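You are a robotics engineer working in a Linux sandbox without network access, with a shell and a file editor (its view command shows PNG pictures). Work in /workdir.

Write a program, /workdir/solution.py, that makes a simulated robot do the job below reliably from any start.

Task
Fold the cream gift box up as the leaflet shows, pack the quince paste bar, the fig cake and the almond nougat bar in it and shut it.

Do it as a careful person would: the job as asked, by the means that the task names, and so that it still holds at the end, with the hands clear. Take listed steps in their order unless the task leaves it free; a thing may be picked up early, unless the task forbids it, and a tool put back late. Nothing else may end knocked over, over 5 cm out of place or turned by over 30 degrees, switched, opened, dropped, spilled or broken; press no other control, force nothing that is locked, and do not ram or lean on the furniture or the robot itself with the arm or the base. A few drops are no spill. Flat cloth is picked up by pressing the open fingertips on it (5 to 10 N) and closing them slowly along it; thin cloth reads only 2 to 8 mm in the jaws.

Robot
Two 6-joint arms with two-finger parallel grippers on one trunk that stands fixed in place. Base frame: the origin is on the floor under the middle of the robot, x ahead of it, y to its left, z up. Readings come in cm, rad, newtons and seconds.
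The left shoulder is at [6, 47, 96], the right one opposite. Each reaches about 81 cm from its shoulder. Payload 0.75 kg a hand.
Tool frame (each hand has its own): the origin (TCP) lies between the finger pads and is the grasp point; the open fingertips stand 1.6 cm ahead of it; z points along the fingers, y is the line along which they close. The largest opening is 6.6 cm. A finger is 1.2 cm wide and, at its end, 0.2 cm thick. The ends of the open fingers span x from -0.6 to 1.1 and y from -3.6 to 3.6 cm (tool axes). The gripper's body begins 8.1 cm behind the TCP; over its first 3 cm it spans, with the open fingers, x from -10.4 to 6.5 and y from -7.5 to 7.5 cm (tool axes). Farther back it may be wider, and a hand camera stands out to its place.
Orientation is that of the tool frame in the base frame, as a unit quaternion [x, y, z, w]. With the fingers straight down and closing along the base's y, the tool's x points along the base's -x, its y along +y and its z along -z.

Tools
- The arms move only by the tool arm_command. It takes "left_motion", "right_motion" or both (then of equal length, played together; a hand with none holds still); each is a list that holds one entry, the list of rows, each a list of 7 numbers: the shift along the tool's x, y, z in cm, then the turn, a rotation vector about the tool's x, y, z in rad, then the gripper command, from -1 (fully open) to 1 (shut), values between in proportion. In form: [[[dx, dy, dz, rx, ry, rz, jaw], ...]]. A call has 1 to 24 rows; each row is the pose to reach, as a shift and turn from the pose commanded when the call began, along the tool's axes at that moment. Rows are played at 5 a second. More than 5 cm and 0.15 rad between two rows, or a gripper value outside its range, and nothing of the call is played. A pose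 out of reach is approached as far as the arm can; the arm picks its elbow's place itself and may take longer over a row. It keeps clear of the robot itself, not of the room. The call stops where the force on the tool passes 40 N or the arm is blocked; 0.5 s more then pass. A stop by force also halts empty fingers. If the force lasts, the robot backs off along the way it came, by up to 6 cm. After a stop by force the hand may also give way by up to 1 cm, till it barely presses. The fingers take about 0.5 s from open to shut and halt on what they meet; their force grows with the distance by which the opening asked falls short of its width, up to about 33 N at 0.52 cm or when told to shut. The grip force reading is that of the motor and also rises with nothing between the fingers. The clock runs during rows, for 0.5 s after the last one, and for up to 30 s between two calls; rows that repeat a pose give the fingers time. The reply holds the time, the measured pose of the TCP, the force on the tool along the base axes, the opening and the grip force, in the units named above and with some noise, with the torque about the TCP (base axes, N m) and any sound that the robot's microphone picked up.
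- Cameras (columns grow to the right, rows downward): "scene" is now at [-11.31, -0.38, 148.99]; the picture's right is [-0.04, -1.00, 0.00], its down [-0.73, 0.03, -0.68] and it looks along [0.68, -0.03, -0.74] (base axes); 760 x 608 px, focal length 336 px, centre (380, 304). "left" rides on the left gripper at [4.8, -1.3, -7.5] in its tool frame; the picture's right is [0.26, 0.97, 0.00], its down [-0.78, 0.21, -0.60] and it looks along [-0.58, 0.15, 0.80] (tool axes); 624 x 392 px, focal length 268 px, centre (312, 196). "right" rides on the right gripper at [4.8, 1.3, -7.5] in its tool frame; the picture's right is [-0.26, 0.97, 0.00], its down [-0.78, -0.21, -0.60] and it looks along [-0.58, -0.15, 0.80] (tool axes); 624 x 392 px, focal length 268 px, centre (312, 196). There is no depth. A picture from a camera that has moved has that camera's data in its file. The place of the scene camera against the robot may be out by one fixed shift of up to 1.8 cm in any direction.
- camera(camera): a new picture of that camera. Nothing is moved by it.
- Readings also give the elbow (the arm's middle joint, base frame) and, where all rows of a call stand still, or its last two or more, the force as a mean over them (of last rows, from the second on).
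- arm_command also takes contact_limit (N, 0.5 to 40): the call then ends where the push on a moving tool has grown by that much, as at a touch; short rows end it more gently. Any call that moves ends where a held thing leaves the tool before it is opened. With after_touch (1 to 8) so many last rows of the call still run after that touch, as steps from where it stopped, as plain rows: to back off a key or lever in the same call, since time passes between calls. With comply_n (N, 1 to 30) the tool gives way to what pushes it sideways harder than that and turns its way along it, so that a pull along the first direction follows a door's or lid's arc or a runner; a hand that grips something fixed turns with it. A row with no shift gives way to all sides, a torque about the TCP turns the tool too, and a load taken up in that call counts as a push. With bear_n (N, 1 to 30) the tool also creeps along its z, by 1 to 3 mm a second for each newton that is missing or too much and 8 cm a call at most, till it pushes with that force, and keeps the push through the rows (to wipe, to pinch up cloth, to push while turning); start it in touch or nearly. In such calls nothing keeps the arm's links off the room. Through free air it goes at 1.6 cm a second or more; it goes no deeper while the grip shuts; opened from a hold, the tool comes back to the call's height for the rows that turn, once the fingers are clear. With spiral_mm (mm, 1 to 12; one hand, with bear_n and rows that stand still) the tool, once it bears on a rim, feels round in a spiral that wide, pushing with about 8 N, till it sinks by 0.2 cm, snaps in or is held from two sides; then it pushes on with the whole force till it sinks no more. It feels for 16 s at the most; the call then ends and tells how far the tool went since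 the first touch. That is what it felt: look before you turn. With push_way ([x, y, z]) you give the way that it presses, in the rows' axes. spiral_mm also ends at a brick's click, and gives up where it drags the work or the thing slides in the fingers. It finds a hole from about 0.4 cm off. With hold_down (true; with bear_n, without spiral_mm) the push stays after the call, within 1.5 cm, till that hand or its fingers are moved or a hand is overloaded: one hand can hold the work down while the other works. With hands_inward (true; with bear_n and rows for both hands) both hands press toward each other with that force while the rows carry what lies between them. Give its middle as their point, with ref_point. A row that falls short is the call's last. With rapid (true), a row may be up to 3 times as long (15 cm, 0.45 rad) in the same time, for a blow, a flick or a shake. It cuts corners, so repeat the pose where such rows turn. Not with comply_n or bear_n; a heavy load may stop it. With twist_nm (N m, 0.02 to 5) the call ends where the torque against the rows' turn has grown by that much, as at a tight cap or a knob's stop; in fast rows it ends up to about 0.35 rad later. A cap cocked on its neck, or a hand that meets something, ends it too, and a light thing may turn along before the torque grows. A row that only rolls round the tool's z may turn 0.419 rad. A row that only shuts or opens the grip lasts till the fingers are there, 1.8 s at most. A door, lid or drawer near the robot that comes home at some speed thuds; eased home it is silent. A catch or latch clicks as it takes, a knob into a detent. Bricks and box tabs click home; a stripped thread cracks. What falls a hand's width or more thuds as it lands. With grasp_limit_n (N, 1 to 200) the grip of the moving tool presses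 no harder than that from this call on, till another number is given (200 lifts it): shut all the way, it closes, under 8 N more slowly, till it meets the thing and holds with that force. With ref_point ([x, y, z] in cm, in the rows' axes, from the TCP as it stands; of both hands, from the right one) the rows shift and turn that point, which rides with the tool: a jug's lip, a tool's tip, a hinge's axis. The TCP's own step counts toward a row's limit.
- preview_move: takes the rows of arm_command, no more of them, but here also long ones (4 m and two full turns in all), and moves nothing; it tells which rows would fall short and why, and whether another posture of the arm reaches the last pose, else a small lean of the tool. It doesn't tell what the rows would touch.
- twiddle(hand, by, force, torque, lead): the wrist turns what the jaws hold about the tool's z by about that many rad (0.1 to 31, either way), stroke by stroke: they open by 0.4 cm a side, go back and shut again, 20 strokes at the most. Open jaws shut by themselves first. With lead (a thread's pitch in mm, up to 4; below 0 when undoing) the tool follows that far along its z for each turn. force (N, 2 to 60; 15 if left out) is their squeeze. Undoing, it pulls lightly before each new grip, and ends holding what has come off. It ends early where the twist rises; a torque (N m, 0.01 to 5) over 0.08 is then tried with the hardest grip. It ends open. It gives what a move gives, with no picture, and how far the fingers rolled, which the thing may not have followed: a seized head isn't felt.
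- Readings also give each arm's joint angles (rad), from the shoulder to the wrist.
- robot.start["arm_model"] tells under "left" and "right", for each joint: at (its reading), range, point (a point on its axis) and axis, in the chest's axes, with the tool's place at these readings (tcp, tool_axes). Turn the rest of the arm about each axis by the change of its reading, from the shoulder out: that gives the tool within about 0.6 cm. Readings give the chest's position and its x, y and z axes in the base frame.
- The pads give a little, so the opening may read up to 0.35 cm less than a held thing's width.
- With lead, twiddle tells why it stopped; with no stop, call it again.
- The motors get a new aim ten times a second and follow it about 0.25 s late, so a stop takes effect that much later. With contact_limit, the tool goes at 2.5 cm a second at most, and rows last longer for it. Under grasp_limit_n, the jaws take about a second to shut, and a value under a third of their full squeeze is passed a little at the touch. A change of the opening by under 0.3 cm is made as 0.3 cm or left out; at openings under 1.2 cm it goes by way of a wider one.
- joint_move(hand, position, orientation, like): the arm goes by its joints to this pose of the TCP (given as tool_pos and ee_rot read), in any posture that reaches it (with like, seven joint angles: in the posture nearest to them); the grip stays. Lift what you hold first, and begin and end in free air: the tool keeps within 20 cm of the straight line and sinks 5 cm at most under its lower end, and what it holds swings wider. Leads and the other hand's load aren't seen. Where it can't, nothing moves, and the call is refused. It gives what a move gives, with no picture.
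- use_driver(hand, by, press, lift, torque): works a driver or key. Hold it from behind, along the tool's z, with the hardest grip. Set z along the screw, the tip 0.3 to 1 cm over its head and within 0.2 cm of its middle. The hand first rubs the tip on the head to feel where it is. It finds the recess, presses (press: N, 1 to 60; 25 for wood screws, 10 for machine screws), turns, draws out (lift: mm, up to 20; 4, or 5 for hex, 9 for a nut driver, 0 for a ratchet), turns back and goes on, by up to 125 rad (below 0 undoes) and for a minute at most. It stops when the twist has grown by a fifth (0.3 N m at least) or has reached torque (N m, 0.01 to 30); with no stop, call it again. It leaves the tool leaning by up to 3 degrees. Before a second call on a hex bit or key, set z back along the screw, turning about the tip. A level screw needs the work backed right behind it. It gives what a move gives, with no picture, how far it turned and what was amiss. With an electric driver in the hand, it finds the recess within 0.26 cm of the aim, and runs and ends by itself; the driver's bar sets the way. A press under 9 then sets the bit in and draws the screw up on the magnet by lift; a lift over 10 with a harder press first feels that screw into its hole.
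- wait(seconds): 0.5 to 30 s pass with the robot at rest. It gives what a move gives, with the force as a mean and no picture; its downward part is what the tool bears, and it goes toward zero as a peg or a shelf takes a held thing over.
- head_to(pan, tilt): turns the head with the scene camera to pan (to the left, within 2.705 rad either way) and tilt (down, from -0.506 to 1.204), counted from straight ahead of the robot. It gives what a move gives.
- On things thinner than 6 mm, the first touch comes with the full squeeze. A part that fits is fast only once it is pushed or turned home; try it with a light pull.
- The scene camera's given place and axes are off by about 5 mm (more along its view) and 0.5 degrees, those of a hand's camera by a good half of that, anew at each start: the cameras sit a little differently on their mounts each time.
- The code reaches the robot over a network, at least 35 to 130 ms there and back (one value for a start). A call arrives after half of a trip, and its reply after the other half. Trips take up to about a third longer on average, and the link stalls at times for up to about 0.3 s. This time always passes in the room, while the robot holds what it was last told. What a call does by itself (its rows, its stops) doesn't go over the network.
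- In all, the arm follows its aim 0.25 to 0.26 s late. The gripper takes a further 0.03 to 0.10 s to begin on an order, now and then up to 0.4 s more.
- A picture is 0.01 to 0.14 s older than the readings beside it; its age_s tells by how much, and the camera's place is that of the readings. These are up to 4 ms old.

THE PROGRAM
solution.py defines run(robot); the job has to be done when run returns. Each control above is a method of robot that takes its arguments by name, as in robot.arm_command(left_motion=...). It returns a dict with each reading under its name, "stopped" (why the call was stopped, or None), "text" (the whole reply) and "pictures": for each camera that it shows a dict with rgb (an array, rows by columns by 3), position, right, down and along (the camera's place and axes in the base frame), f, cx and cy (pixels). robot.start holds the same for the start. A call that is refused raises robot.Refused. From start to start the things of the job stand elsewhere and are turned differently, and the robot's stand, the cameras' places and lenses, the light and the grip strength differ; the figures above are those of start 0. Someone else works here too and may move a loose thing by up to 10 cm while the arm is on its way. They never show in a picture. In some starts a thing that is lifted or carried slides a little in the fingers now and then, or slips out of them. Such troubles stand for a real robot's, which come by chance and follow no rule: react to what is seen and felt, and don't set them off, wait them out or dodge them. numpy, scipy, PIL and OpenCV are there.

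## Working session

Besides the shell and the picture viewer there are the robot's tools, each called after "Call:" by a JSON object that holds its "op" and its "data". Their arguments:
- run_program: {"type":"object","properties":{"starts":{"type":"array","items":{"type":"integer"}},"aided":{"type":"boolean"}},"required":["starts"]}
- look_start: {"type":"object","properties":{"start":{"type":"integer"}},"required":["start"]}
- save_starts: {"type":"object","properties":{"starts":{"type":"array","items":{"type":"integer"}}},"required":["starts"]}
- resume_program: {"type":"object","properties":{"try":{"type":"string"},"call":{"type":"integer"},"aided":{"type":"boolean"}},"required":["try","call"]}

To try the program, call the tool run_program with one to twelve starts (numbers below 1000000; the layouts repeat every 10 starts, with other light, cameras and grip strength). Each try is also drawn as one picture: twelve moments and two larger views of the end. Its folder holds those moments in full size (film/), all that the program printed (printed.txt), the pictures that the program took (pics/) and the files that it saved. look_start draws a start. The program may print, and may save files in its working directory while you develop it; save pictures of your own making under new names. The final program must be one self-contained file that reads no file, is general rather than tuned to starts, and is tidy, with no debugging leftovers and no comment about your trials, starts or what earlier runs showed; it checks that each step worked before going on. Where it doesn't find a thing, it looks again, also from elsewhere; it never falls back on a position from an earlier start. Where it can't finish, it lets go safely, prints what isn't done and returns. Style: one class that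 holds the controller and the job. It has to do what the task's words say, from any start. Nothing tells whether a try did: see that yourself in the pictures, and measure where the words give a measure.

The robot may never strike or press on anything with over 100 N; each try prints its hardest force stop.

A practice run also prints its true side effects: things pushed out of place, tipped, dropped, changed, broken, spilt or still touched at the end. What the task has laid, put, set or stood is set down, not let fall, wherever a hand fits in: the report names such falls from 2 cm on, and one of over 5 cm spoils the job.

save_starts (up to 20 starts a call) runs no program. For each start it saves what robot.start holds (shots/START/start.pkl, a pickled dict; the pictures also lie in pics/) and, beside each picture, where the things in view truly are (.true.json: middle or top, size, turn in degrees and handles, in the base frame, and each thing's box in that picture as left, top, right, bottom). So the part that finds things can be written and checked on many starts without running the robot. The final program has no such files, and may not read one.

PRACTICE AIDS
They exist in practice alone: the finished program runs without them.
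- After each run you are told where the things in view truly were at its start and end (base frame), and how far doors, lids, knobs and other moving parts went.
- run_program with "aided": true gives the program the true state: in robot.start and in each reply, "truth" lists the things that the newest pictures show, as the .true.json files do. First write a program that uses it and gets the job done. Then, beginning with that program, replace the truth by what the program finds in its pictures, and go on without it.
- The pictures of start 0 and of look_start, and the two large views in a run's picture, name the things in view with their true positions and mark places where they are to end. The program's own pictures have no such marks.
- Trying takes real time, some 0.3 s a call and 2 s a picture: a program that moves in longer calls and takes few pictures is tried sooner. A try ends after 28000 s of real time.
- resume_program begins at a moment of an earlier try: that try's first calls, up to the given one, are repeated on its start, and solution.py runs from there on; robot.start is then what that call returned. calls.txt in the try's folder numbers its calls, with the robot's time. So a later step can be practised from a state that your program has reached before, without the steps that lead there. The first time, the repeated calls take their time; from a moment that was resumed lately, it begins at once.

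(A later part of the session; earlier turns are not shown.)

```bash
cd /workdir && cat src/c_fold.py
```

```text
    # ----------------------------------------------------------------------------------- folding

    def box_camera(self, view):
        return self.in_box_frame(self.camera_pose(view), self.origin, self.yaw)

    def confirm(self):
        """Makes sure, just before a hand touches it, that the box is still in its place."""
        view = self.take("scene")
        inside = cv2.erode(silhouette(view, self.box_camera(view), self.folds), np.ones((5, 5), np.uint8))
        bare, card = ((view[key] * inside).sum() for key in ("wood", "card"))
        self.bare = bare / (bare + card + 1)
        if bare > 0.12 * (bare + card) + 40:
            raise Failure("the box has moved")

    def locate(self, view):
        """Finds the box in the scene camera after it may have been pushed some way from where it was."""
        camera, margin, best = self.camera_pose(view), 60, None
        for turn in range(-45, 46, 3):
            mask = silhouette(view, self.in_box_frame(camera, self.origin, self.yaw + turn), self.folds)
            grown = cv2.dilate(mask, np.ones((7, 7), np.uint8))
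            x, y, w, h = cv2.boundingRect(grown)
            shape = np.float32(grown)[y:y + h, x:x + w] - 2 * mask[y:y + h, x:x + w]
            wood = np.pad(view["wood"], margin)[y:y + h + 2 * margin, x:x + w + 2 * margin]
            _, score, _, corner = cv2.minMaxLoc(cv2.matchTemplate(wood, shape, cv2.TM_CCORR))
            if best is None or score > best[0]:
                best = (score, turn, np.array(corner) - margin)
        pixel = project(view, camera, self.origin) + best[2]
        self.origin, self.yaw = on_plane(view, camera, pixel, self.origin[2]), self.yaw + best[1]
        self.track([view], reaches=(5, 4, 3, 2))

    def evidence(self, view):
        """For each pixel, how much it speaks for the box being there, and the picture's slopes off the table's edges."""
        pixels = np.dstack(np.mgrid[:view["card"].shape[0], :view["card"].shape[1]][::-1])
        points = on_plane(view, self.camera_pose(view), pixels, self.origin[2])[..., :2]
        corners = self.table[:, 0]
        inside = np.inf
        for a, b in zip(corners, np.roll(corners, -1, 0)):
            inward = unit((b - a)[::-1] * [-1, 1])
            inside = np.minimum(inside, (points - a) @ inward * np.sign((corners.mean(0) - a) @ inward))
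        sign = view["card"] * (inside > 1.5) * (points[..., 0] < self.far - 1) - view["wood"]
        slopes = [gaussian_filter(np.log(view["blue"] + 20), 1.0, order=order) * (abs(inside) > 2) for order in ((0, 1), (1, 0))]
        return sign * (0.25 if view["camera"] in HANDS else 1.0), slopes

    def inspect(self, *names):
        """Measures with all three cameras where the box is and how far these creases are folded; returns the least fold."""
        def support(name, fold):
            folds = {**self.folds, name: fold}
            return sum((silhouette(view, pose, folds) * sign).sum() + 6 * edge_support(view, slopes, pose, folds, name)
                       for view, pose, (sign, slopes) in zip(views, poses, signs)) - 0.5 * abs(fold - expected.get(name, 0))

        self.arrive({hand: self.pose(hand, ASIDE, lean(0, 85), OPEN) for hand in HANDS})
        views = [self.take(camera) for camera in ("scene", *HANDS)]
        self.keep(views, names)
        signs, expected = [self.evidence(view) for view in views], dict(self.folds)
        loose = ("lid",) if self.latched else ("front", "back", "lid")
        free = [name for name in loose if name in self.folds and name not in names] + list(names)
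        for _ in range(2):
            self.locate(views[0])
            poses = [self.box_camera(view) for view in views]
            for name in free:
                self.folds[name] = float(max(range(0, 121, 3), key=lambda fold: support(name, fold)))
        self.track(views, free, reaches=(5, 3, 2))
        return min(self.folds[name] for name in names)

    def withdraw(self, hand, *steps):
        """Takes the hand away by these steps in the box frame, without turning it."""
        tip = forward(hand, self.goal[hand])[0]
        ways = np.cumsum([(0, 0, 0), *steps], 0) * [HANDS[hand], 1, 1] @ rz(self.yaw).T
        self.move(hand, *[(tip + way, None, None, np.zeros(3)) for way in ways], step=2.5)

    def arrive(self, targets):
        """Takes hands to these waypoints; one that has to turn far does so out at the side of the box."""
        aside = {}
        for hand, (tip, axes, jaw, _) in targets.items():
            if abs(inverse(hand, tip, axes) - self.goal[hand])[3:].max() > 0.7:
                aside[hand] = (self.pose(hand, ASIDE, np.eye(3))[0], axes, jaw)
        if aside:
            self.move_both({hand: [(target[0],)] for hand, target in aside.items()}, step=4.0)
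            self.fly(aside)
        self.fly(targets)

    def hold_down(self, hand, u, v, axes, jaw=0.0, above=8.0):
        """Presses the fingertips on a flat part of the box."""
        def at(z, force=0.0):
            return self.pose(hand, np.array([u, v, CARD + 0.5 * abs(axes[2, 0]) + z]), axes, jaw, push=-force * UP)
        self.arrive({hand: at(above)})
        self.confirm()
        self.touch(hand, at(1.0), step=2.0, settle=True)
        self.touch(hand, at(0), at(0, HOLD_FORCE), step=0.5)

    def work(self, hand, waypoints, step, share=0.7):
        """Moves one hand while the other holds the box down and takes this share of the push."""
        holder, rows = OTHER[hand], self.rows(hand, waypoints, step)
        brace = [(self.goal[holder], self.jaw[holder], self.push[holder] * UP - share * push * [1, 1, 0])
                 for _, _, push in rows]
        if not self.play({hand: rows, holder: brace}):
            raise Failure(f"the {hand} hand was stopped")

    def prise(self, hand, edge, outward, axes, radius, angle, force):
        """Lifts a flap off the table by the friction of one fingertip, pressed hard against its edge."""
        way = rz(outward) @ [1, 0, 0]

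        def at(out, up, push=(0, 0, 0)):
            point = np.array([*edge, 0.2 * np.hypot(*axes[:2, 2])]) + out * way + up * UP
            return self.pose(hand, point, axes, OPEN, way, push)

        def arc(a, push):
            return at(radius * (cosd(a) - 1), radius * sind(a), -push * (cosd(a) * way + sind(a) * UP))

        self.arrive({hand: at(0.9, 4)})
        self.track([self.take(hand)], reaches=(8, 5, 3, 2), slack=0.3)
        self.move(hand, at(0.85, 0.8), step=1.5, settle=True)
        self.work(hand, [at(0.8, 0), at(0.8, 0, -4 * UP), at(0, 0, -4 * UP)]
                  + [at(0, 0, -4 * UP - force * part * way) for part in (0.2, 0.4, 0.6, 0.8, 1)], 0.25)
        self.work(hand, [at(0, 0, -2 * UP - force * way)] + [arc(a, force) for a in np.linspace(0, angle, 5)], 0.3)
        self.work(hand, [arc(angle, 0), at(1.5, radius * sind(angle))], 1.0)

    def raise_front(self):
        """Prises up the right front ear, slips a finger under it to the front wall and lifts that."""
        axes = lean(-20, 30, 90)

        def at(u, fold, radius=4.6, inward=0.0, force=0.0):
            point = [u, -HALF_DEPTH, 0.15] + rx(-fold) @ [0, -radius, -0.55 * sind(fold)]
            return self.pose("right", point, axes, OPEN, -UP, force * rx(-fold) @ UP - [inward, 0, 0])

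        self.hold_down("left", -3.0, -4.9, lean(22, 50))
        self.prise("right", (15.5, -7.9), 0, lean(0, 78, 90), 5.5, 30, 14)
        self.note("prised", "right front ear", cams=["right"])
        self.arrive({"right": self.pose("right", np.array([17.0, -9.7, 3]), axes, OPEN, -UP)})
        self.move("right", at(16.5, 12, 4.2), settle=True)
        self.work("right", [at(16.2, 0, 4.2), at(10.5, 0), at(10.3, 0, inward=4)], 0.5)
        self.work("right", [at(10.0, 8, inward=7, force=8), at(9.2, 14, inward=7, force=9), at(8.5, 22, inward=6, force=9)], 0.3)
        self.note("under", "front", "right front ear", cams=["right"])
        self.work("right", [at(8.2, fold, inward=2, force=9) for fold in range(30, 61, 10)], 0.8)
        self.note("60", "front", "right front ear", cams=["right"])
        self.work("right", [at(8.2, fold, inward=2, force=9) for fold in range(70, 91, 10)], 0.8)
        self.note("pushed", "front", "right front ear", cams=["right"])
        self.work("right", [at(8.2, 65), at(8.2, 35), at(8.2, 20), at(17, 20)], 2.0)
        self.folds.update({"front": 42.0, "right front ear": 12.0})
        self.withdraw("left", (2, 2, 9), (18, 0, 2))
        self.withdraw("right", (4, 0, 8))

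    def on_front(self, hand, fold, jaw, radius=2.9, shift=(0, 0, 0), force=0.0, roll=0.0):
        """The waypoint with the jaws astride the front wall; roll tips the box about its side that is nearer to the hand."""
        pivot = np.array([10.3, 0, 0])
        point = np.add([5.8, -HALF_DEPTH, CARD / 2], shift) + rx(-fold) @ [0, -radius, 0]
        return self.pose(hand, pivot + ry(roll) @ (point - pivot), ry(roll) @ rx(90 - fold) @ ry(20) @ lean(-90, 90, -90),
                         jaw, push=-force * UP)

    def check_pinch(self, hand, layers=1):
        if self.width(hand) < (layers - 0.75) * CARD:
            raise Failure(f"the {hand} hand has missed the card")

    def pinch_front(self, hand):
        """Takes the box by its front wall and sets it in its place; returns the wall's fold."""
        fold = max(self.folds["front"], 78)
        shift = (0, -3.0 * sind(max(70 - self.folds["front"], 0)), 0)
        jaw, deep = (4.0, 2.8) if self.latched else (5.6, 2.0)
        self.arrive({hand: self.on_front(hand, fold, jaw, 9.0, shift)})
        self.confirm()
        self.touch(hand, self.on_front(hand, fold, jaw, deep, shift), step=1.5)
        self.move(hand, self.on_front(hand, fold, 0.0, deep + 0.4, shift), self.on_front(hand, fold, 0.0, 2.9, shift), hold=2)
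        self.note("pinched %.2f" % self.width(hand), "front")
        self.check_pinch(hand)
        self.origin, self.yaw = self.work_place()
        self.touch(hand, self.on_front(hand, fold, 0.0), step=1.0)
        return fold

    def release_front(self, hand, fold):
        self.move(hand, self.on_front(hand, fold, 0.0), step=1.5)
        self.move(hand, *[self.on_front(hand, fold, 4.0, radius) for radius in (2.9, 2.9, 9.0)])

    def fold_front(self):
        """Bends the front wall far over the floor, so that it springs back to nearly upright."""
        self.move("right", *[self.on_front("right", fold, 0.0, force=4)
                             for fold in np.linspace(self.pinch_front("right"), 140, 7)], hold=1)
        self.note("turned", "front")
        self.move("right", *[self.on_front("right", fold, 0.0) for fold in range(124, 73, -10)])
        self.release_front("right", 76)
        self.folds["front"] = 72.0
        self.note("rest", "front")

    def fold_back(self):
        """Lifts the box by its front wall to get the jaws round a wing of the lid, and swings the back wall up by that."""
        def on_wing(fold, jaw, force=0.0):
            normal, bend = rx(fold) @ UP, np.interp(fold, (15, 60), (35, 18))
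            point = rx(fold) @ ([9.2, 11.8, 0] + ry(-bend) @ [0.4, 0, 0]) + [0, HALF_DEPTH, 0]
            axes = rx(min(fold, 85)) @ ry(-bend) @ lean(np.interp(fold, (15, 70), (0, 18)), 0, 90)
            return self.pose("left", point, axes, jaw, -normal, force * normal)

        def on_lid(fold, u=8.0, force=0.0):
            normal = rx(fold) @ UP
            point = rx(fold) @ [u, 11.0, -np.interp(fold, (85, 150), (0, 0.6))] + [0, HALF_DEPTH, 0]
            slant, bend = np.interp(fold, (60, 100, 145), (16, 18, 38)), np.interp(fold, (60, 145), (10, 0))
            return self.pose("left", point, rx(min(fold, 85)) @ ry(-bend) @ lean(slant, 0, 90), OPEN, -normal, force * normal)

        def under(u, z):
            return self.pose("left", np.array([u, 17.5, z]), lean(0, 35, 90), 5.6, -UP)

        self.pinch_front("right")
        self.move("right", self.on_front("right", 78, 0.0, shift=9 * UP), step=2.0)
        self.arrive({"left": under(17.5, 3.5)})
        self.check_pinch("right")
        self.move("left", under(16.5, 0.5), under(9.8, 0.5), step=1.5)
        self.note("under", "front", "back", "left wing")
        self.move("right", self.on_front("right", 82, 0.0), step=1.5)
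        self.move("left", under(9.8, 1.2), on_wing(8, 0.0), hold=2)
        self.note("pinched %.2f" % self.width("left"), "front", "back", "left wing")
        self.release_front("right", 84)
        self.check_pinch("left")
        self.folds.update({"back": 8.0, "left wing": 30.0})
        self.hold_down("right", 0, -0.5, lean(-10, 55))
        self.work("left", [on_wing(8, 1.5)] + [on_wing(fold, 2.0, force=3) for fold in range(20, 91, 10)], 1.5)
        self.note("pushed", "back", "lid", "left wing")
        self.work("left", [on_wing(fold, 3.0) for fold in range(80, 39, -10)], 2.5)
        self.folds.update({"back": 44.0, "left wing": 18.0})
        self.withdraw("right", (0, 0, 8))
        self.hold_down("right", 14.5, -1.5, lean(0, 45), 3.4)
        self.work("left", [on_lid(40)] + [on_lid(fold, force=3) for fold in range(56, 157, 10)] + [on_lid(160, force=9)] * 3, 1.5)
        self.note("pushed", "back", "lid", "left wing", "front")
        self.work("left", [on_lid(fold) for fold in range(150, 69, -10)] + [on_lid(70, 17.5)], 2.5)
        self.folds.update(back=81.0, lid=3.0)
        self.note("back done", "back", "lid", "left wing", "front")
        self.withdraw("right", (0, 0, 8))

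    def fold_ears(self, hand):
        """Pushes the ears on one side far inward, while the other hand holds the box down by its flat side."""
        self.hold_down(OTHER[hand], 14.0, 0.0, lean(0, 45), OPEN)
        for wall, side in (("back", 1), ("front", -1)):
            def at(angle, reach=3.9):
                turn, shift = panel_frames({**self.folds, f"right {wall} ear": angle})[f"right {wall} ear"]
                point = [9.98 + reach, side * np.interp(angle, (40, 150), (8.9, 7.1)), -0.15]
                return self.pose(hand, turn @ point + shift, lean(-10 * side, 34, 25 - 10 * side))
            self.arrive({hand: at(-25, 8.5)})
            self.work(hand, [at(-25, 4.6)] + [at(angle) for angle in range(-10, 156, 15)], 1.0)
            self.note("pushed", wall, f"{hand} {wall} ear")
            self.work(hand, [at(angle) for angle in (120, 95, 70)] + [at(50, 9)], 2.0)
            self.folds[f"{hand} {wall} ear"] = 75.0
        self.withdraw(OTHER[hand], (0, 0, 8))

    def on_side(self, hand, folds, elevation, jaw, finger, radius, force=0.0, drag=0.0):
        """The waypoint with one fingertip on the outside of a side's inner wall, at these folds of its three creases."""
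        turn, shift = panel_frames(dict(zip(("right outer", "right top", "right inner"), folds)))["right inner"]
        axes = rx(np.interp(elevation, (45, 62, 85), (0, 7, 21))) @ lean(0, elevation, 90)
        return self.pose(hand, turn @ [16.3 + radius, -1.4, -0.1] + shift, axes, jaw, finger * np.array([1, 0, -1]),
                         turn @ [drag, 0, force])

    def raise_side(self, hand):
        """Tips the box by its front wall to get a finger under a side, sets it down again and swings the side upright."""
        names = [f"{hand} {part}" for part in ("outer", "top", "inner", "front ear", "back ear")] + ["front", "back"]
        holder = OTHER[hand]

        def under(u):
            return self.pose(hand, np.array([u, -1.4, 0.7]), lean(0, 28, 90), OPEN, -UP)

        fold = self.pinch_front(holder)
        self.move(holder, self.on_front(holder, fold, 0.0, shift=1.2 * UP, roll=5), step=1.0, settle=True)
        self.arrive({hand: self.pose(hand, np.array([27.0, -1.4, 4.0]), lean(0, 28, 90), OPEN, -UP)})
        self.check_pinch(holder)
        self.touch(hand, under(25.5), under(19.2), step=1.5)
        self.note("under", *names[:3], "front")
        self.move(holder, self.on_front(holder, fold + 3, 0.0), self.on_front(holder, fold + 3, 0.0, force=HOLD_FORCE), step=0.8)
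        self.note("down", *names[:3], "front")
        self.work(hand, [self.on_side(hand, (outer, outer / 12, outer / 12), 28, OPEN, 1, 3.2, 2) for outer in range(10, 91, 10)], 1.5)
        self.note("up", *names)
        self.work(hand, [self.on_side(hand, (outer, 0, 0), 28, OPEN, 1, 3.2) for outer in (70, 50, 35)]
                  + [self.on_side(hand, (30, 0, 0), 35, OPEN, 1, 9.5)], 2.5)
        self.folds[f"{hand} outer"] = 43.0
        self.release_front(holder, fold)
        self.withdraw(hand, (0, 0, 6))

    def roll_side(self, hand):
        """Pushes a side upright with one finger, just above its top strip so that the strip bends first."""
        names = [f"{hand} {part}" for part in ("outer", "top", "inner")] + ["front", "back"]

        def at(folds, radius, force=0.0):
            return self.on_side(hand, folds, 35, 4.2, -1, radius, force)

        start = (min(self.folds[f"{hand} outer"] - 9, 34), 0, 0)
        self.arrive({hand: at(start, 9.5)})
        if self.folds.get(f"{hand} inner", 0) > 30:
            self.work(hand, [at(start, 4.0)] + [at((outer, 46, 25), 1.9) for outer in range(45, 91, 15)], 1.0)
            self.note(f"upright {self.tipbox(hand)}", *names)
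        else:
            self.work(hand, [at(start, 1.8)] + [at((outer, 5, 8), 2.6 - outer / 53, 2) for outer in range(45, 91, 15)], 1.5)
            self.note(f"upright {self.tipbox(hand)}", *names)
            self.work(hand, [at((90, top, 14 + top / 3), 0.9, 11) for top in (10, 22, 34, 46)], 0.3)
        self.work(hand, [(None, None, None, -10 * UP)], 0.3)
        self.folds.update({f"{hand} outer": 89.0, f"{hand} top": 46.0, f"{hand} inner": 25.0,
                           f"{hand} front ear": 89.0, f"{hand} back ear": 89.0})
        self.note(f"level {self.tipbox(hand)}", *names)

    def lock_side(self, hand, rocking=((),)):
        """Rolls the inner wall down over the ears, squeezes it upright and slides its tabs into their slots.

        While the top strip is being pressed down, the other hand passes through the waypoints in rocking.
        """
        names = [f"{hand} {part}" for part in ("outer", "top", "inner")] + ["front", "back"]

        def at(top, inner, elevation, jaw, radius, force=0.0, drag=0.0):
            return self.on_side(hand, (90, top, inner), elevation, jaw, -1, radius, force, drag)

        self.move_both({hand: [at(66, 28, 31, 4.2, 1.0, 14, 4), at(98, 22, 29, 4.2, 1.0, 20, 16)], OTHER[hand]: rocking}, step=0.3, hold=1)
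        self.note(f"top {self.tipbox(hand)}", *names)
        self.move(hand, at(85, 30, 40, 4.5, 1.0, 10, 6), at(85, 35, 88, 4.5, 1.3, 8, 6), step=0.5)
        self.note(f"turned {self.tipbox(hand)}", *names)
        self.move(hand, at(98, 36, 90, 4.5, 1.6, 7, 6), at(98, 44, 93, 4.5, 2.8, 4, 4),
                  at(98, 53, 97, 4.2, 4.1, 2, 3), at(98, 58, 97, 3.8, 4.1, 2), step=0.3)
        self.note("astride", *names)
        self.move(hand, at(84, 80, 97, 2.8, 4.1, 0, -2), at(68, 103, 97, 2.0, 4.1, 0, -2), step=0.3)
        self.move(hand, (*at(64, 116, 97, 1.45, 4.1)[:2], 0.0, np.zeros(3)), hold=4)
        self.note("squeezed %.2f" % self.width(hand), *names)
        tip, axes, _, _ = at(70, 110, 92, 1.0, 3.0)
        for grip in (8, 12, 16, 16):
            self.move(hand, (tip, axes, None, np.zeros(3)), hold=3, step=0.2, grasp_limit_n=3)
            self.move(hand, (tip,), hold=3, grasp_limit_n=grip)
            self.note("gripped %.2f %s" % (self.width(hand), self.tipbox(hand)), *names)
            self.move(hand, (tip - 0.3 * UP, None, None, -1.7 * grip * UP), hold=2, step=0.2)
            if self.clicks < 2:
                self.move(OTHER[hand], *rocking)
            self.note("slid %.2f %s" % (self.width(hand), self.tipbox(hand)), *names)
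            if self.clicks >= 2:
                break
        self.move(hand, (tip, None, 3.0, np.zeros(3)), hold=2, grasp_limit_n=200)
        self.move(hand, (tip + 5 * UP, None, 4.0), (tip + 8 * UP, None, OPEN), step=2.0)
        self.note("released", *names)

    def press_ears(self, hand):
        """Holds the front and back walls upright by laying a finger across the top edge of either ear.

        Returns waypoints that rock the hand, so that at some moment it bears on both ears alike.
        """
        names = ["front", "back", f"{hand} front ear", f"{hand} back ear"]

        def at(fold, above=0.0, force=0.0, tilt=0.0):
            turn, shift = panel_frames({"back": fold, "right back ear": 80})["right back ear"]
            u, v, z = turn @ [13.9, 10.13, CARD / 2] + shift
            axes = lean(0, 30, tilt)
            return self.pose(hand, [u, 0.3, z + above] + axes @ [-1.0, 0, 2.0], axes, 2 * v - 1.7, push=-force * UP)

        self.arrive({hand: at(69, 4)})
        self.move(hand, at(69, 1), step=1.5, settle=True)
        self.move(hand, at(69), at(69, force=12), step=0.5)
        self.note("touch", *names, cams=[hand])
        self.move(hand, *[at(fold, force=14) for fold in range(72, 91, 3)], hold=1)
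        self.note("pressed", *names, cams=[hand])
        self.folds.update(front=90.0, back=89.0)
        return [at(90, force=14, tilt=tilt) for tilt in (5, 10, 14, 7, 0, -7, -14, -10, -5, 0)]

    def close_side(self, hand):
        """Rolls a side over the ears and latches it; for the first one, the other hand holds the walls upright."""
        holder, self.clicks = OTHER[hand], 0
        self.pinch_front(holder)
        self.move(holder, *[self.on_front(holder, 91, 0.0, force=force) for force in (0, HOLD_FORCE)], step=0.5)
        self.folds["front"] = 90.0
        self.note("held", "front", "back")
        self.roll_side(hand)
        if self.latched:
            self.lock_side(hand)
            self.release_front(holder, 89)
        else:
            self.release_front(holder, 86)
            self.note("let go", "front", "back", f"{hand} outer", f"{hand} top")
            self.lock_side(hand, self.press_ears(holder))
            self.withdraw(holder, (0, -1, 9))

    def side_latched(self, hand):
        """Whether a side stays upright by itself; one that has not latched springs back, with its creases half bent."""
        parts = [f"{hand} {part}" for part in ("outer", "top", "inner")]
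        if self.folds.get(parts[1], 0) > 0:
            self.folds.update(zip(parts, (90.0, 80.0, 99.0) if self.clicks >= 2 else (52.0, 38.0, 65.0)))
        if self.inspect(parts[0]) > 80:
            self.latched.add(hand)
            self.folds.update(zip(parts, (90.0, 80.0, 99.0)), front=88.0, back=88.0)
        return hand in self.latched
```

```bash
cd /workdir && cat src/d_pack.py src/e_shut.py src/f_job.py src/z_dev.py
```

```text
    # ----------------------------------------------------------------------------------- packets

    def see_packet(self, name, view, near=(42.0, 0.0), span=58.0):
        """The packet's x, y and yaw, or None."""
        pose, top = self.camera_pose(view), self.origin[2] + PACKET[2]
        score, place = match_packet(view, pose, name, np.array([*near[:2], top]), span, 0.5, range(0, 180, 15))
        if score > 0.6:
            score, place = match_packet(view, pose, name, np.array([*place[:2], top]), 1.0, 0.1,
                                        place[2] + np.arange(-15, 16, 1.5))
        return place if score > 0.82 else None

    def find_packets(self):
        """Finds the packets with the scene camera; for one that is hidden, the hands go and look as well."""
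        found = {}
        for spot in (None, (27, -42), (38, -22), (48, -36), (24, -26)):
            if spot:
                self.fly({hand: (*self.room_pose(hand, (*spot, 25), -165, 80), OPEN) for hand in HANDS})
            for camera in ("scene", *HANDS) if spot else ("scene",):
                view = self.take(camera)
                places = {name: self.see_packet(name, view) for name in WRAPPERS if name not in found}
                found.update({name: place for name, place in places.items() if place is not None})
                if len(found) == len(WRAPPERS):
                    return found
        raise Failure(" and ".join(f"the {name}" for name in WRAPPERS if name not in found) + " cannot be found")

    def clear_of_leaflet(self, tip, axes):
        x, y, _ = (tip + (HAND_CORNERS - TIP) @ axes.T).T
        return not ((x > self.far - 1.5) & (abs(y) < 30)).any()

    def plan_carry(self, hand, place, target, holds, lift=2.5, into_box=False):
        """Waypoints from the packet's place to the target, with the first of these holds that the arm can keep."""
        beside = self.pose(hand, np.array([23.0, 0.0, 0.8]), np.eye(3))[0]
        least = wrap(target[2] - place[2], 180)
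        for hold, turn in itertools.product(holds, sorted((least, least - 180, least + 180), key=abs)[:2 if lift else 1]):
            start, end = (np.array([*point[:2], self.origin[2] + grasp_height(hold)]) for point in (place, target))
            way = [(start + part * ((beside if into_box else end) - start) + lift * UP,
                    rz(target[2] - (1 - part) * turn) @ hold) for part in np.linspace(0, 1, 6)]
            if into_box:
                way += [(beside + 6.9 * UP, way[-1][1]), (end + 6.9 * UP, way[-1][1])]
            way = [(start, way[0][1]), *way, (end + CARD * into_box * UP, way[-1][1])]
            try:
                q = np.array([[inverse(hand, tip + [-0.4, 0, z], axes) for tip, axes in way] for z in (0, 10)])
            except OutOfReach:
                continue
            if (abs(np.diff(q, axis=1)).max() < 1.0 and abs(q[..., 5]).max() < 2.8 and q[..., 1].max() < 1.12
                    and q[..., 4].min() > 0.25 and all(self.clear_of_leaflet(*pose) for pose in way)
                    and self.can_follow(hand, [q[1, 0], *q[0], q[1, -1]])):
                return way
        return None

    def pick(self, hand, name, place, axes):
        """Looks at the packet from close by and takes it gently by its long sides; False if it is not there."""
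        def over(height):
            return np.array([*place[:2], self.origin[2] + height])

        self.fly({hand: (over(12), axes, OPEN)})
        for _ in range(4):
            self.move(hand, (over(5), axes, OPEN), step=2.0, settle=True)
            seen = self.see_packet(name, self.take(hand), place, 7.0)
            if seen is None or abs(wrap(seen[2] - place[2], 180)) > 12:
                break
            axes, shift, place = rz(wrap(seen[2] - place[2], 180)) @ axes, np.hypot(*(seen - place)[:2]), seen
            if shift < 1.2:
                if (self.move(hand, (over(3), axes), (over(grasp_height(axes)),), step=1.0, settle=True)
                        and self.move(hand, (None, None, 0.0), hold=7, grasp_limit_n=3.5)
                        and abs(self.width(hand) - PACKET[1]) < 0.7):
                    return True
                break
        self.move(hand, (None, None, OPEN), (forward(hand, self.goal[hand])[0] + 9 * UP,), grasp_limit_n=200)
        return False

    def carry(self, hand, name, place, way):
        """Takes a packet from its place along the way and sets it down; False if it did not get there."""
        if not self.pick(hand, name, place, way[0][1]):
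            return False
        tip, down = forward(hand, self.goal[hand])[0], way[-1][0]
        held = (self.move(hand, (tip + way[1][0] - way[0][0],), *way[2:-1], step=2.0, settle=True)
                and self.width(hand) > PACKET[1] - 0.6
                and self.move(hand, (np.minimum(way[-2][0], down + 1.5 * UP),), step=1.0, settle=True)
                and self.move(hand, (down,), step=0.5, hold=1))
        self.move(hand, (None, None, max(self.width(hand), PACKET[1]) + 0.6), hold=2)
        self.move(hand, (forward(hand, self.goal[hand])[0] + 9 * UP,), step=2.0)
        self.move(hand, (None, None, OPEN), grasp_limit_n=200)
        return held

    def lay_aside(self, name, places, failures):
        """Carries a packet to a free spot at the side; one that can only be held askew is first slid to a better place."""
        def holds(tilts):
            found = [rz(flip) @ rx(tilt) @ ry(slant) @ FINGERS_DOWN
                     for tilt in tilts for slant in (0, 15, -15, 30, -30) for flip in (0, 180)]
            return found[2 * failures:] + found[:2 * failures]

        place = places[name]
        hand = "left" if place[1] > 0 else "right"
        spots = [np.array([x, *np.copysign((46, 50), place[1])]) for x in range(34, 57)]
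        spot = min(spots, key=lambda spot: abs(spot[0] - place[0]) + 100 * sum(
            max(0, 11 - np.hypot(*(spot - places[other])[:2])) for other in places if other != name))
        nearer = place + [*(5 * unit([42, np.copysign(34, place[1])] - place[:2])), 0]
        way = (self.plan_carry(hand, place, spot, holds((0, 7, -7)))
               or self.plan_carry(hand, place, nearer, holds((0, 7, -7, 14, -14, 20, -20)), lift=0))
        if not way:
            raise Failure(f"the {name} is out of reach")
        return self.carry(hand, name, place, way)

    def clear_room(self):
        """Lays the packets out of the way of the hands and of the blank, turned so that they can be carried into the box."""
        failures = dict.fromkeys(WRAPPERS, 0)
        for _ in range(12):
            places = self.find_packets()
            astray = [name for name, (x, y, yaw) in places.items()
                      if not (len(self.latched) == 2 and self.holds(places[name]))
                      and not (42 < abs(y) < 52 and 31 < x < 59 and abs(wrap(yaw - np.copysign(50, y), 180)) < 20)]
            if not astray:
                return places
            failures[astray[0]] += not self.lay_aside(astray[0], places, failures[astray[0]])
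            self.park()
        raise Failure("the packets could not be laid out of the way")

    def in_box(self, place):
        """A place on the table as u and v in the box frame."""
        return (rz(-self.yaw) @ np.array([*(place - self.origin)[:2], 0.0]))[:2]

    def holds(self, place):
        return (abs(self.in_box(place)) < (9.5, 5.5)).all()

    def pack(self):
        """Lays the packets side by side in the box."""
        for _ in range(9):
            self.park()
            places = self.clear_room()
            self.locate(self.take("scene"))
            packed = {name: self.in_box(place) for name, place in places.items() if self.holds(place)}
            if len(packed) == len(places):
                return
            name = max(set(places) - set(packed), key=lambda name: places[name][1])
            slot = next(u for u in SLOTS if all(abs(u - other[0]) > 2.7 for other in packed.values()))
            target = np.array([*self.at([slot, 0.35, 0])[:2], self.yaw + 90])
            hand = "left" if places[name][1] > 0 else "right"
            way = self.plan_carry(hand, places[name], target, [rz(-90) @ lean(-90, 75, 180)], into_box=True)
            if not way:
                raise Failure(f"the {name} cannot be carried into the box")
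            self.carry(hand, name, places[name], way)
            self.withdraw(hand, (16, -3, 2))
        raise Failure("the packets could not all be packed")

    # ---------------------------------------------------------------------------------- shutting

    def on_lid(self, hand, fold, point, axes, jaw=0.0, finger=(0, 0, 0), push=(0, 0, 0)):
        """A waypoint that rides on the lid: point and axes are counted from its hinge, with the lid upright."""
        return self.pose(hand, LID_HINGE + rx(fold) @ point, rx(fold) @ axes, jaw, rx(fold) @ finger, push)

    def on_tuck(self, lid, fold, jaw, back=0.0, push=(0, 0, 0)):
        """The right hand's waypoint with its jaws astride the tuck flap, or that far back from there."""
        axes = rx(fold) @ lean(0, 35, TUCK_ROLL)
        point = [4.8, -0.15, 11.17] + rx(fold) @ [0, 0, 1.9] - back * axes[:, 2]
        return self.on_lid("right", lid, point, axes, jaw, push=push)

    def hold_tuck(self):
        """Pinches the tuck flap, sets the lid upright by it and holds the box down."""
        lid, fold = self.folds["lid"], self.folds.get("tuck", 0.0)
        self.arrive({"right": self.on_tuck(lid, fold, 5.0, 8.0)})
        self.confirm()
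        self.touch("right", self.on_tuck(lid, fold, 5.0), step=1.5, settle=True)
        self.move("right", self.on_tuck(lid, fold, 0.0), hold=3)
        self.note("pinched %.2f" % self.width("right"), "lid", "tuck")
        self.check_pinch("right")
        self.move("right", *[self.on_tuck(part * lid, part * fold, 0.0, push=-10 * (1 - part) * UP)
                             for part in np.linspace(1, 0, 7)], step=1.0)
        self.folds.update(lid=0.0, tuck=0.0)
        self.note("held", "lid", "tuck", "left wing")

    def on_flap(self, hand, crease, outward, axes, fold, radius, force=0.0):
        """The waypoint with the front finger on the back of a flap of the lid, and the other one behind the lid."""
        normal = cosd(fold) * FRONT - sind(fold) * outward
        point = crease + radius * (cosd(fold) * outward + sind(fold) * FRONT) - 0.3 * normal
        return self.on_lid(hand, 0, point, axes, np.clip(1.2 - point[1], 0, OPEN), FRONT, force * normal)

    def fold_tuck(self):
        """Creases the pinched tuck flap far forward and lets go of it."""
        self.work("right", [self.on_tuck(0, fold, 0.0, push=3 * rx(fold) @ FRONT) for fold in range(0, 61, 10)], 1.0)
        self.note("60", "lid", "tuck")
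        self.work("right", [self.on_tuck(0, fold, 0.0, push=3 * rx(fold) @ FRONT) for fold in range(70, 126, 11)], 1.0)
        self.note("125", "lid", "tuck")
        self.work("right", [self.on_tuck(0, fold, 0.0) for fold in range(115, 54, -15)], 1.0)
        self.move("right", self.on_tuck(0, 55, 3.0), self.on_tuck(0, 55, 3.0), self.on_tuck(0, 55, 3.0, 8.0), step=2.0)
        self.folds["tuck"] = 55.0
        self.note("rest", "lid", "tuck")

    def fold_wing(self, hand):
        """Pushes a wing forward from behind and keeps it pinched flat against the lid."""
        def at(fold, radius=3.6, force=0.0):
            return self.on_flap(hand, np.array([9.2, 0, 7.2]), np.array([1, 0, 0]), lean(0, 20, 180), fold, radius, force)

        self.arrive({hand: at(-18, 8.0)})
        self.work(hand, [at(-30), at(-5)] + [at(fold, force=4) for fold in range(0, 166, 15)], 0.7)
        self.work(hand, [(*at(178, 3.0)[:2], 0.0, np.zeros(3))] * 4, 0.6)
        self.folds[f"{hand} wing"] = 172.0
        self.note("flat %.2f" % self.width(hand), "lid", f"{hand} wing", "tuck")
        self.check_pinch(hand, 2)
        self.move(hand, (None, None, None, -12 * UP))

    def let_go_lid(self, hand):
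        """Opens the jaws that hold the lid's edge a little and draws them out to the side."""
        tip, axes = forward(hand, self.goal[hand])
        self.move(hand, *[(tip - back * axes[:, 2], axes, jaw, np.zeros(3))
                          for back, jaw in ((0, 1.8), (0, 1.8), (3, 2.2), (6, 3.0), (11, 3.0))], step=1.0)

    def on_wing(self, hand, fold, push):
        """The waypoint with a flat wing and the lid between the jaws."""
        return self.on_lid(hand, fold, [6.2, -0.15, 7.2], lean(0, 20, 180), push=push)

    def lower_lid(self):
        """Swings the lid half shut with both wings held flat, so that they come down inside the side walls."""
        self.move_both({hand: [self.on_wing(hand, fold, -8 * UP) for fold in range(0, 46, 5)] for hand in HANDS}, step=1.0)
        self.folds["lid"] = 45.0
        self.note("half", "lid", "tuck")
        self.let_go_lid("right")
        self.folds["right wing"] = 88.0
        self.note("right out", "lid", "right wing")

    def tuck_in(self):
        """The left hand lowers the lid while the right one holds the tuck flap in, so that it passes behind the front wall."""
        axes = lean(-85, 47)

        def behind(lid, fold, radius=3.2, force=0.0):
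            normal = rx(lid + fold) @ FRONT
            point = LID_HINGE + rx(lid) @ [-3.0, 0, 11.17] + rx(lid + fold) @ [0, 0.45, radius]
            return self.pose("right", point, axes, push=force * normal)

        def on_top(lid, above=0.0, force=0.0):
            return self.pose("right", LID_HINGE + rx(lid) @ [0, 0.5 + above, 9.6], axes, push=-force * UP)

        def both(steps):
            self.move_both({"right": [behind(lid, fold, np.interp(lid, (60, 71), (3.2, 2.6)), 7) for lid, fold in steps],
                            "left": [self.on_wing("left", lid, -5 * UP - 5 * rx(lid + fold) @ FRONT) for lid, fold in steps]},
                           step=9.0)

        self.arrive({"right": behind(45, 15, 5.5)})
        self.move("right", behind(45, 30, 3.6), behind(45, 50), step=0.8)
        self.note("touch", "lid", "tuck")
        both([(45, fold) for fold in range(55, 121, 5)])
        self.note("bent", "lid", "tuck")
        both([(lid, 120) for lid in range(47, 62, 2)])
        self.note("61", "lid", "tuck")
        both([(lid, 120) for lid in range(62, 71)])
        self.note("70", "lid", "tuck")
        self.move_both({"right": [behind(70, 100, 2.4), behind(70, 65, 2.2), behind(70, 10, 2.0), on_top(70, 1.8), on_top(70)],
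                        "left": [self.on_wing("left", 70, -5 * UP)]}, step=0.8)
        self.note("on top", "lid", "tuck")
        self.let_go_lid("left")
        self.note("left out", "lid", "tuck", "left wing")
        self.move("right", on_top(80, force=4), on_top(90, force=4), step=0.4)
        self.note("90", "lid", "tuck")
        self.move("right", on_top(90, force=18), hold=2)
        self.note("home", "lid", "tuck")
        self.withdraw("right", (0, 0, 3), (0, 0, 6))
        self.folds.update({"lid": 90.0, "tuck": 90.0, "left wing": 90.0})
        self.note("free", "lid", "tuck", "left wing", "right wing")

    def shut(self):
        self.hold_tuck()
        self.fold_wing("left")
        self.fold_tuck()
        self.fold_wing("right")
        self.lower_lid()
        self.mark("half")
        self.tuck_in()
        self.withdraw("left", (4, 0, 8))

    # --------------------------------------------------------------------------------------- job

    def back_off(self):
        """Lets go of whatever the hands touch and draws them back along their fingers, then upward."""
        paths = {}
        for hand in HANDS:
            self.resync(hand)
            tip, axes = self.where(hand)
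            jaw = min(self.width(hand) + 1.5, OPEN)
            for back in (8, 5, 2, 0):
                try:
                    paths[hand] = self.rows(hand, [(tip, axes, jaw), (tip,), (tip - back * axes[:, 2],),
                                                   (tip - back * axes[:, 2] + back * UP,)], 1.5)
                    break
                except OutOfReach:
                    continue
        self.play(paths, grasp_limit_n=200)

    def recentre(self):
        """Brings the box back to its place if it has been pushed away from there."""
        origin, yaw = self.work_place()
        if np.linalg.norm(self.origin - origin) > 2.2 or abs(wrap(self.yaw - yaw)) > 6:
            if self.folds.get("front", 0) > 22:
                self.release_front("right", self.pinch_front("right"))
                self.inspect("front")
            else:
                self.park()
                self.place_blank()

    def achieve(self, goal, step, check):
        """Does a step, and repeats it until the check finds that it has worked."""
        for _ in range(4):
            try:
                step()
            except Failure as trouble:
                print(f"{goal}: {trouble}")
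                self.back_off()
            if check():
                return
        raise Failure(f"{goal} did not work")

    def on_box(self, goal, step, check):
        self.achieve(goal, lambda: self.recentre() or step(), check)

    def fold_up(self):
        self.on_box("raising the front wall", self.raise_front, lambda: self.inspect("front") > 22)
        self.on_box("folding the front wall", self.fold_front, lambda: self.inspect("front") > 54)
        self.on_box("folding the back wall", self.fold_back, lambda: self.inspect("back") > 50)
        for hand in HANDS:
            self.on_box(f"folding the {hand} ears", lambda: self.fold_ears(hand),
                        lambda: self.inspect(f"{hand} front ear", f"{hand} back ear") > 45)
        for hand in HANDS:
            self.on_box(f"raising the {hand} side", lambda: self.raise_side(hand), lambda: self.inspect(f"{hand} outer") > 22)
            self.on_box(f"latching the {hand} side", lambda: self.close_side(hand), lambda: self.side_latched(hand))

    def all_packed(self):
        self.park()
        places = self.find_packets()
        self.locate(self.take("scene"))
        return all(map(self.holds, places.values()))

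    def do_job(self):
        self.achieve("laying out the work", self.prepare, lambda: self.ready)
        self.fold_up()
        self.on_box("packing", self.pack, self.all_packed)
        self.inspect("lid")
        self.on_box("shutting", self.shut, lambda: self.inspect("lid", "tuck") > 80)
        self.park()


import os, pickle, base64, time, traceback
np.set_printoptions(precision=2,suppress=True,linewidth=200)
def short(n): return n.replace('right ','R').replace('left ','L').replace('front ear','fe').replace('back ear','be')
class Counter:
    def __init__(s,r,n): s.r=r; s.n=n; s.start=r.start; s.Refused=r.Refused; s.T={}; s.seen=[]; s.fresh=set(); s.f=open('log.txt','w'); s.note(r.start)
    def note(s,r):
        if r.get('truth') and r.get('pictures'):
            s.seen=[]
            for t in r['truth']:
                n=t['name'].replace('cream gift box ','').replace('cream gift box','box').replace(' wall','').replace('lid wing','wing').replace(' flap',''); s.T[n]=t; s.seen.append(n); s.fresh.add(n)
    def __getattr__(s,k):
        def f(**kw):
            s.n+=1; r=getattr(s.r,k)(**kw)
            if k=='preview_move': return r
            if k!='camera': s.fresh=set()
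            s.note(r)
            extra=[l for l in r.get('text','').split('\n') if l.strip() and not l.startswith(('stops so','t:','left_','right_','chest','head','left joints','right joints','truth'))]
            if k!='camera' and (extra or r.get('stopped')): print(f'   #{s.n} TEXT',str(extra)[:300],file=s.f); s.f.flush()
            return r
        return f
class Dev(BoxPacker):
    def log(s,*a): print(f"#{s.robot.n} {s.reading['t']:.0f}s",*a,file=s.robot.f); s.robot.f.flush()
    def mark(s,name):
        name=name.replace('the ','').replace(' ','_')
        while os.path.exists(f'state_{name}.pkl') and not getattr(s,'dry',0): name+='+'
        st={k:v for k,v in s.__dict__.items() if k not in('robot','reading','dry','VERB','note') and not callable(v)}
        pickle.dump((s.robot.n,st),open(f'state_{name}.pkl','wb')); s.log('MARK',name)
    def truth(s,tag='',cam='scene',take=True):
        if take: s.take(cam)
        T=s.robot.T
        if 'box' in T:
            b=T['box']; s.log('TRUE',tag,b['centre'],b['yaw'],b['tilt'],{n:round(T[n]['now']) for n in s.robot.seen if 'now' in T[n] and abs(T[n]['now'])>1.5})
    def note(s,tag,*names,cams=('scene',)):
        for c in cams: s.robot.camera(camera=c)
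        T=s.robot.T
        def derive():
            b=T.get('box',{})
            for w,sg in (('front',-1),('back',1)):
                if w in s.robot.fresh or not b or b['centre']==0: continue
                es=[]
                for h in HANDS:
                    n=f'{h} {w} ear'
                    if n in s.robot.fresh:
                        v=sg*(rz(-b['yaw'])@(np.array(T[n]['centre'])-b['centre']))[1]-5.75; bb=2.75*sind(T[n]['now'])
                        es.append(np.degrees(np.arccos(np.clip(v/np.hypot(2.68,bb),-1,1))-np.arctan2(bb,2.68)))
                if es: T[w]={'now':np.mean(es)+0.0,'derived':1}; s.robot.fresh.add(w)
        for c in HANDS:
            if any(n not in s.robot.fresh for n in names): derive()
            if any(n not in s.robot.fresh for n in names): s.robot.camera(camera=c)
        derive(); b=T.get('box',{})
        s.log('  ',tag,' '.join(short(n)+':'+(('~' if 'derived' in T[n] else '')+str(round(T[n]['now'])) if n in s.robot.fresh else '?') for n in names),'box',b.get('centre'),b.get('yaw'),*(['tilt',b['tilt']] if b.get('tilt') else []),'F',np.int32(rz(-s.yaw)@s.reading['left_contact_force']),np.int32(rz(-s.yaw)@s.reading['right_contact_force']))
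    def confirm(s):
        try: super().confirm()
        except Failure: s.truth('MOVED bare %.2f'%s.bare,take=False); raise
        if s.bare>0.06: s.report('confirm bare %.2f'%s.bare,())
    def keep(s,views,names):
        if getattr(s,'dry',0): return
        st={k:s.__dict__[k] for k in('origin','yaw','folds','offset','mount_error','far','table')}
        pickle.dump(([{k:(np.uint8(v.clip(0,255)) if k in('red','green','blue','card','wood') else v) for k,v in w.items() if k!='slopes'} for w in views],names,st,{n:s.robot.T[n] for n in s.robot.fresh}),open(f'insp_{s.robot.n}.pkl','wb'))
    def inspect(s,*names): r=super().inspect(*names); s.report('INSPECT',names+('front','back')); return r
    def achieve(s,goal,step,check):
        done=s.__dict__.setdefault('done',[])
        if goal in done: return
        def chk():
            ok=check()
            if ok: done.append(goal)
            s.mark(goal+('' if ok else ' failed')); return ok
        super().achieve(goal,step,chk)
    def report(s,tag,free):
        T=s.robot.T; b=T.get('box')
        if b and b['centre']!=0: s.log('  ',tag,'at',s.origin[:2].round(1),'err',s.origin[:2]-b['centre'][:2],round(s.yaw-b['yaw'],1),' '.join(f"{short(k)}:{s.folds.get(k,0):.0f}/{round(T[k]['now']) if k in s.robot.fresh else '?'}" for k in s.folds if k in free or k in s.robot.fresh and abs(T[k]['now']-s.folds[k])>7))
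    VERB=False; DATA=[]
    def play(s,paths,**k):
        ok=super().play(paths,**k)
        for h in paths: s.DATA.append((h,s.aim[h].copy(),s.joints(h),s.reading[h+'_contact_force'],s.reading.get(h+'_torque'),s.push[h]))
        return ok
    def work(s,h,*a,**k):
        super().work(h,*a,**k)
        if s.VERB:
            t,R=s.where(h); g,G=forward(h,s.goal[h]); B=rz(-s.yaw)
            s.log('      w goal',B@(g-s.origin),'err',B@(t-g),'rot',np.round(B@np.degrees(to_rotvec(R@G.T)),1),'push',np.round(B@s.push[h]),'F',np.round(B@s.reading[h+'_contact_force']),'holder err',B@(s.where(OTHER[h])[0]-forward(OTHER[h],s.goal[OTHER[h]])[0]),np.round(B@s.reading[OTHER[h]+'_contact_force']))
    def see_packet(s,name,view,*a):
        p=super().see_packet(name,view,*a); t=s.robot.T.get(name)
        if p is None: s.log('   see',name[:3],view['camera'],'None',t and t['centre'])
        elif t and a: s.log('   see',name[:3],view['camera'],'err',p[:2]-t['centre'][:2],round(wrap(p[2]-t['yaw'],180),1))
        return p
    def pick(s,hand,name,*a):
        ok=super().pick(hand,name,*a); s.log('pick',name[:3],ok,'width',s.width(hand),'grip',s.reading.get(hand+'_grip_force')); return ok
    def carry(s,hand,name,place,way):
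        ok=super().carry(hand,name,place,way); s.robot.camera(camera='scene'); t=s.robot.T.get(name,{}); s.log('carry',name[:3],ok,place,'->',way[-1][0][:2],'tilt %.0f slant %.0f lift %.1f'%(*np.degrees(np.arcsin(way[0][1][2,[1,0]])),(way[1][0]-way[0][0])[2]),'true',t.get('centre'),t.get('yaw'),t.get('tilt')); return ok
    def tipbox(s,h): return rz(-s.yaw)@(s.where(h)[0]-s.origin)
    def calibrate(s):
        t=time.process_time(); fit=super().calibrate()
        s.log('CAL n',{c:sum(x['camera']==c for x in s.sightings) for c in s.mount_error},'chi %.2f max %.1f'%(np.sqrt(np.mean(fit.fun[30:]**2)),abs(fit.fun).max()),'box',s.origin,round(s.yaw,1),'cpu %.1f'%(time.process_time()-t))
        s.truth('cal',take=False)
    def drag(s,points,middle,turn):
        s.log('DRAG from',s.origin[:2],round(s.yaw),'turn %.0f'%turn,'to',middle[:2],{h:p[:2].tolist() for h,p in points.items()},'far',s.far); super().drag(points,middle,turn)
def run(robot):
    n,st=pickle.loads(base64.b64decode(STATE)) if STATE else (0,{})
    b=Dev(Counter(robot,n)); b.__dict__.update(st); b.VERB=False
    b.__dict__.setdefault('latched',set())
    import builtins; globals()['print']=lambda *a,**k: builtins.print(*a,**k) if k else b.log('PRINT',*a)
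    try: script(b)
    except Exception: b.log('FAILED',traceback.format_exc()[-700:])
```

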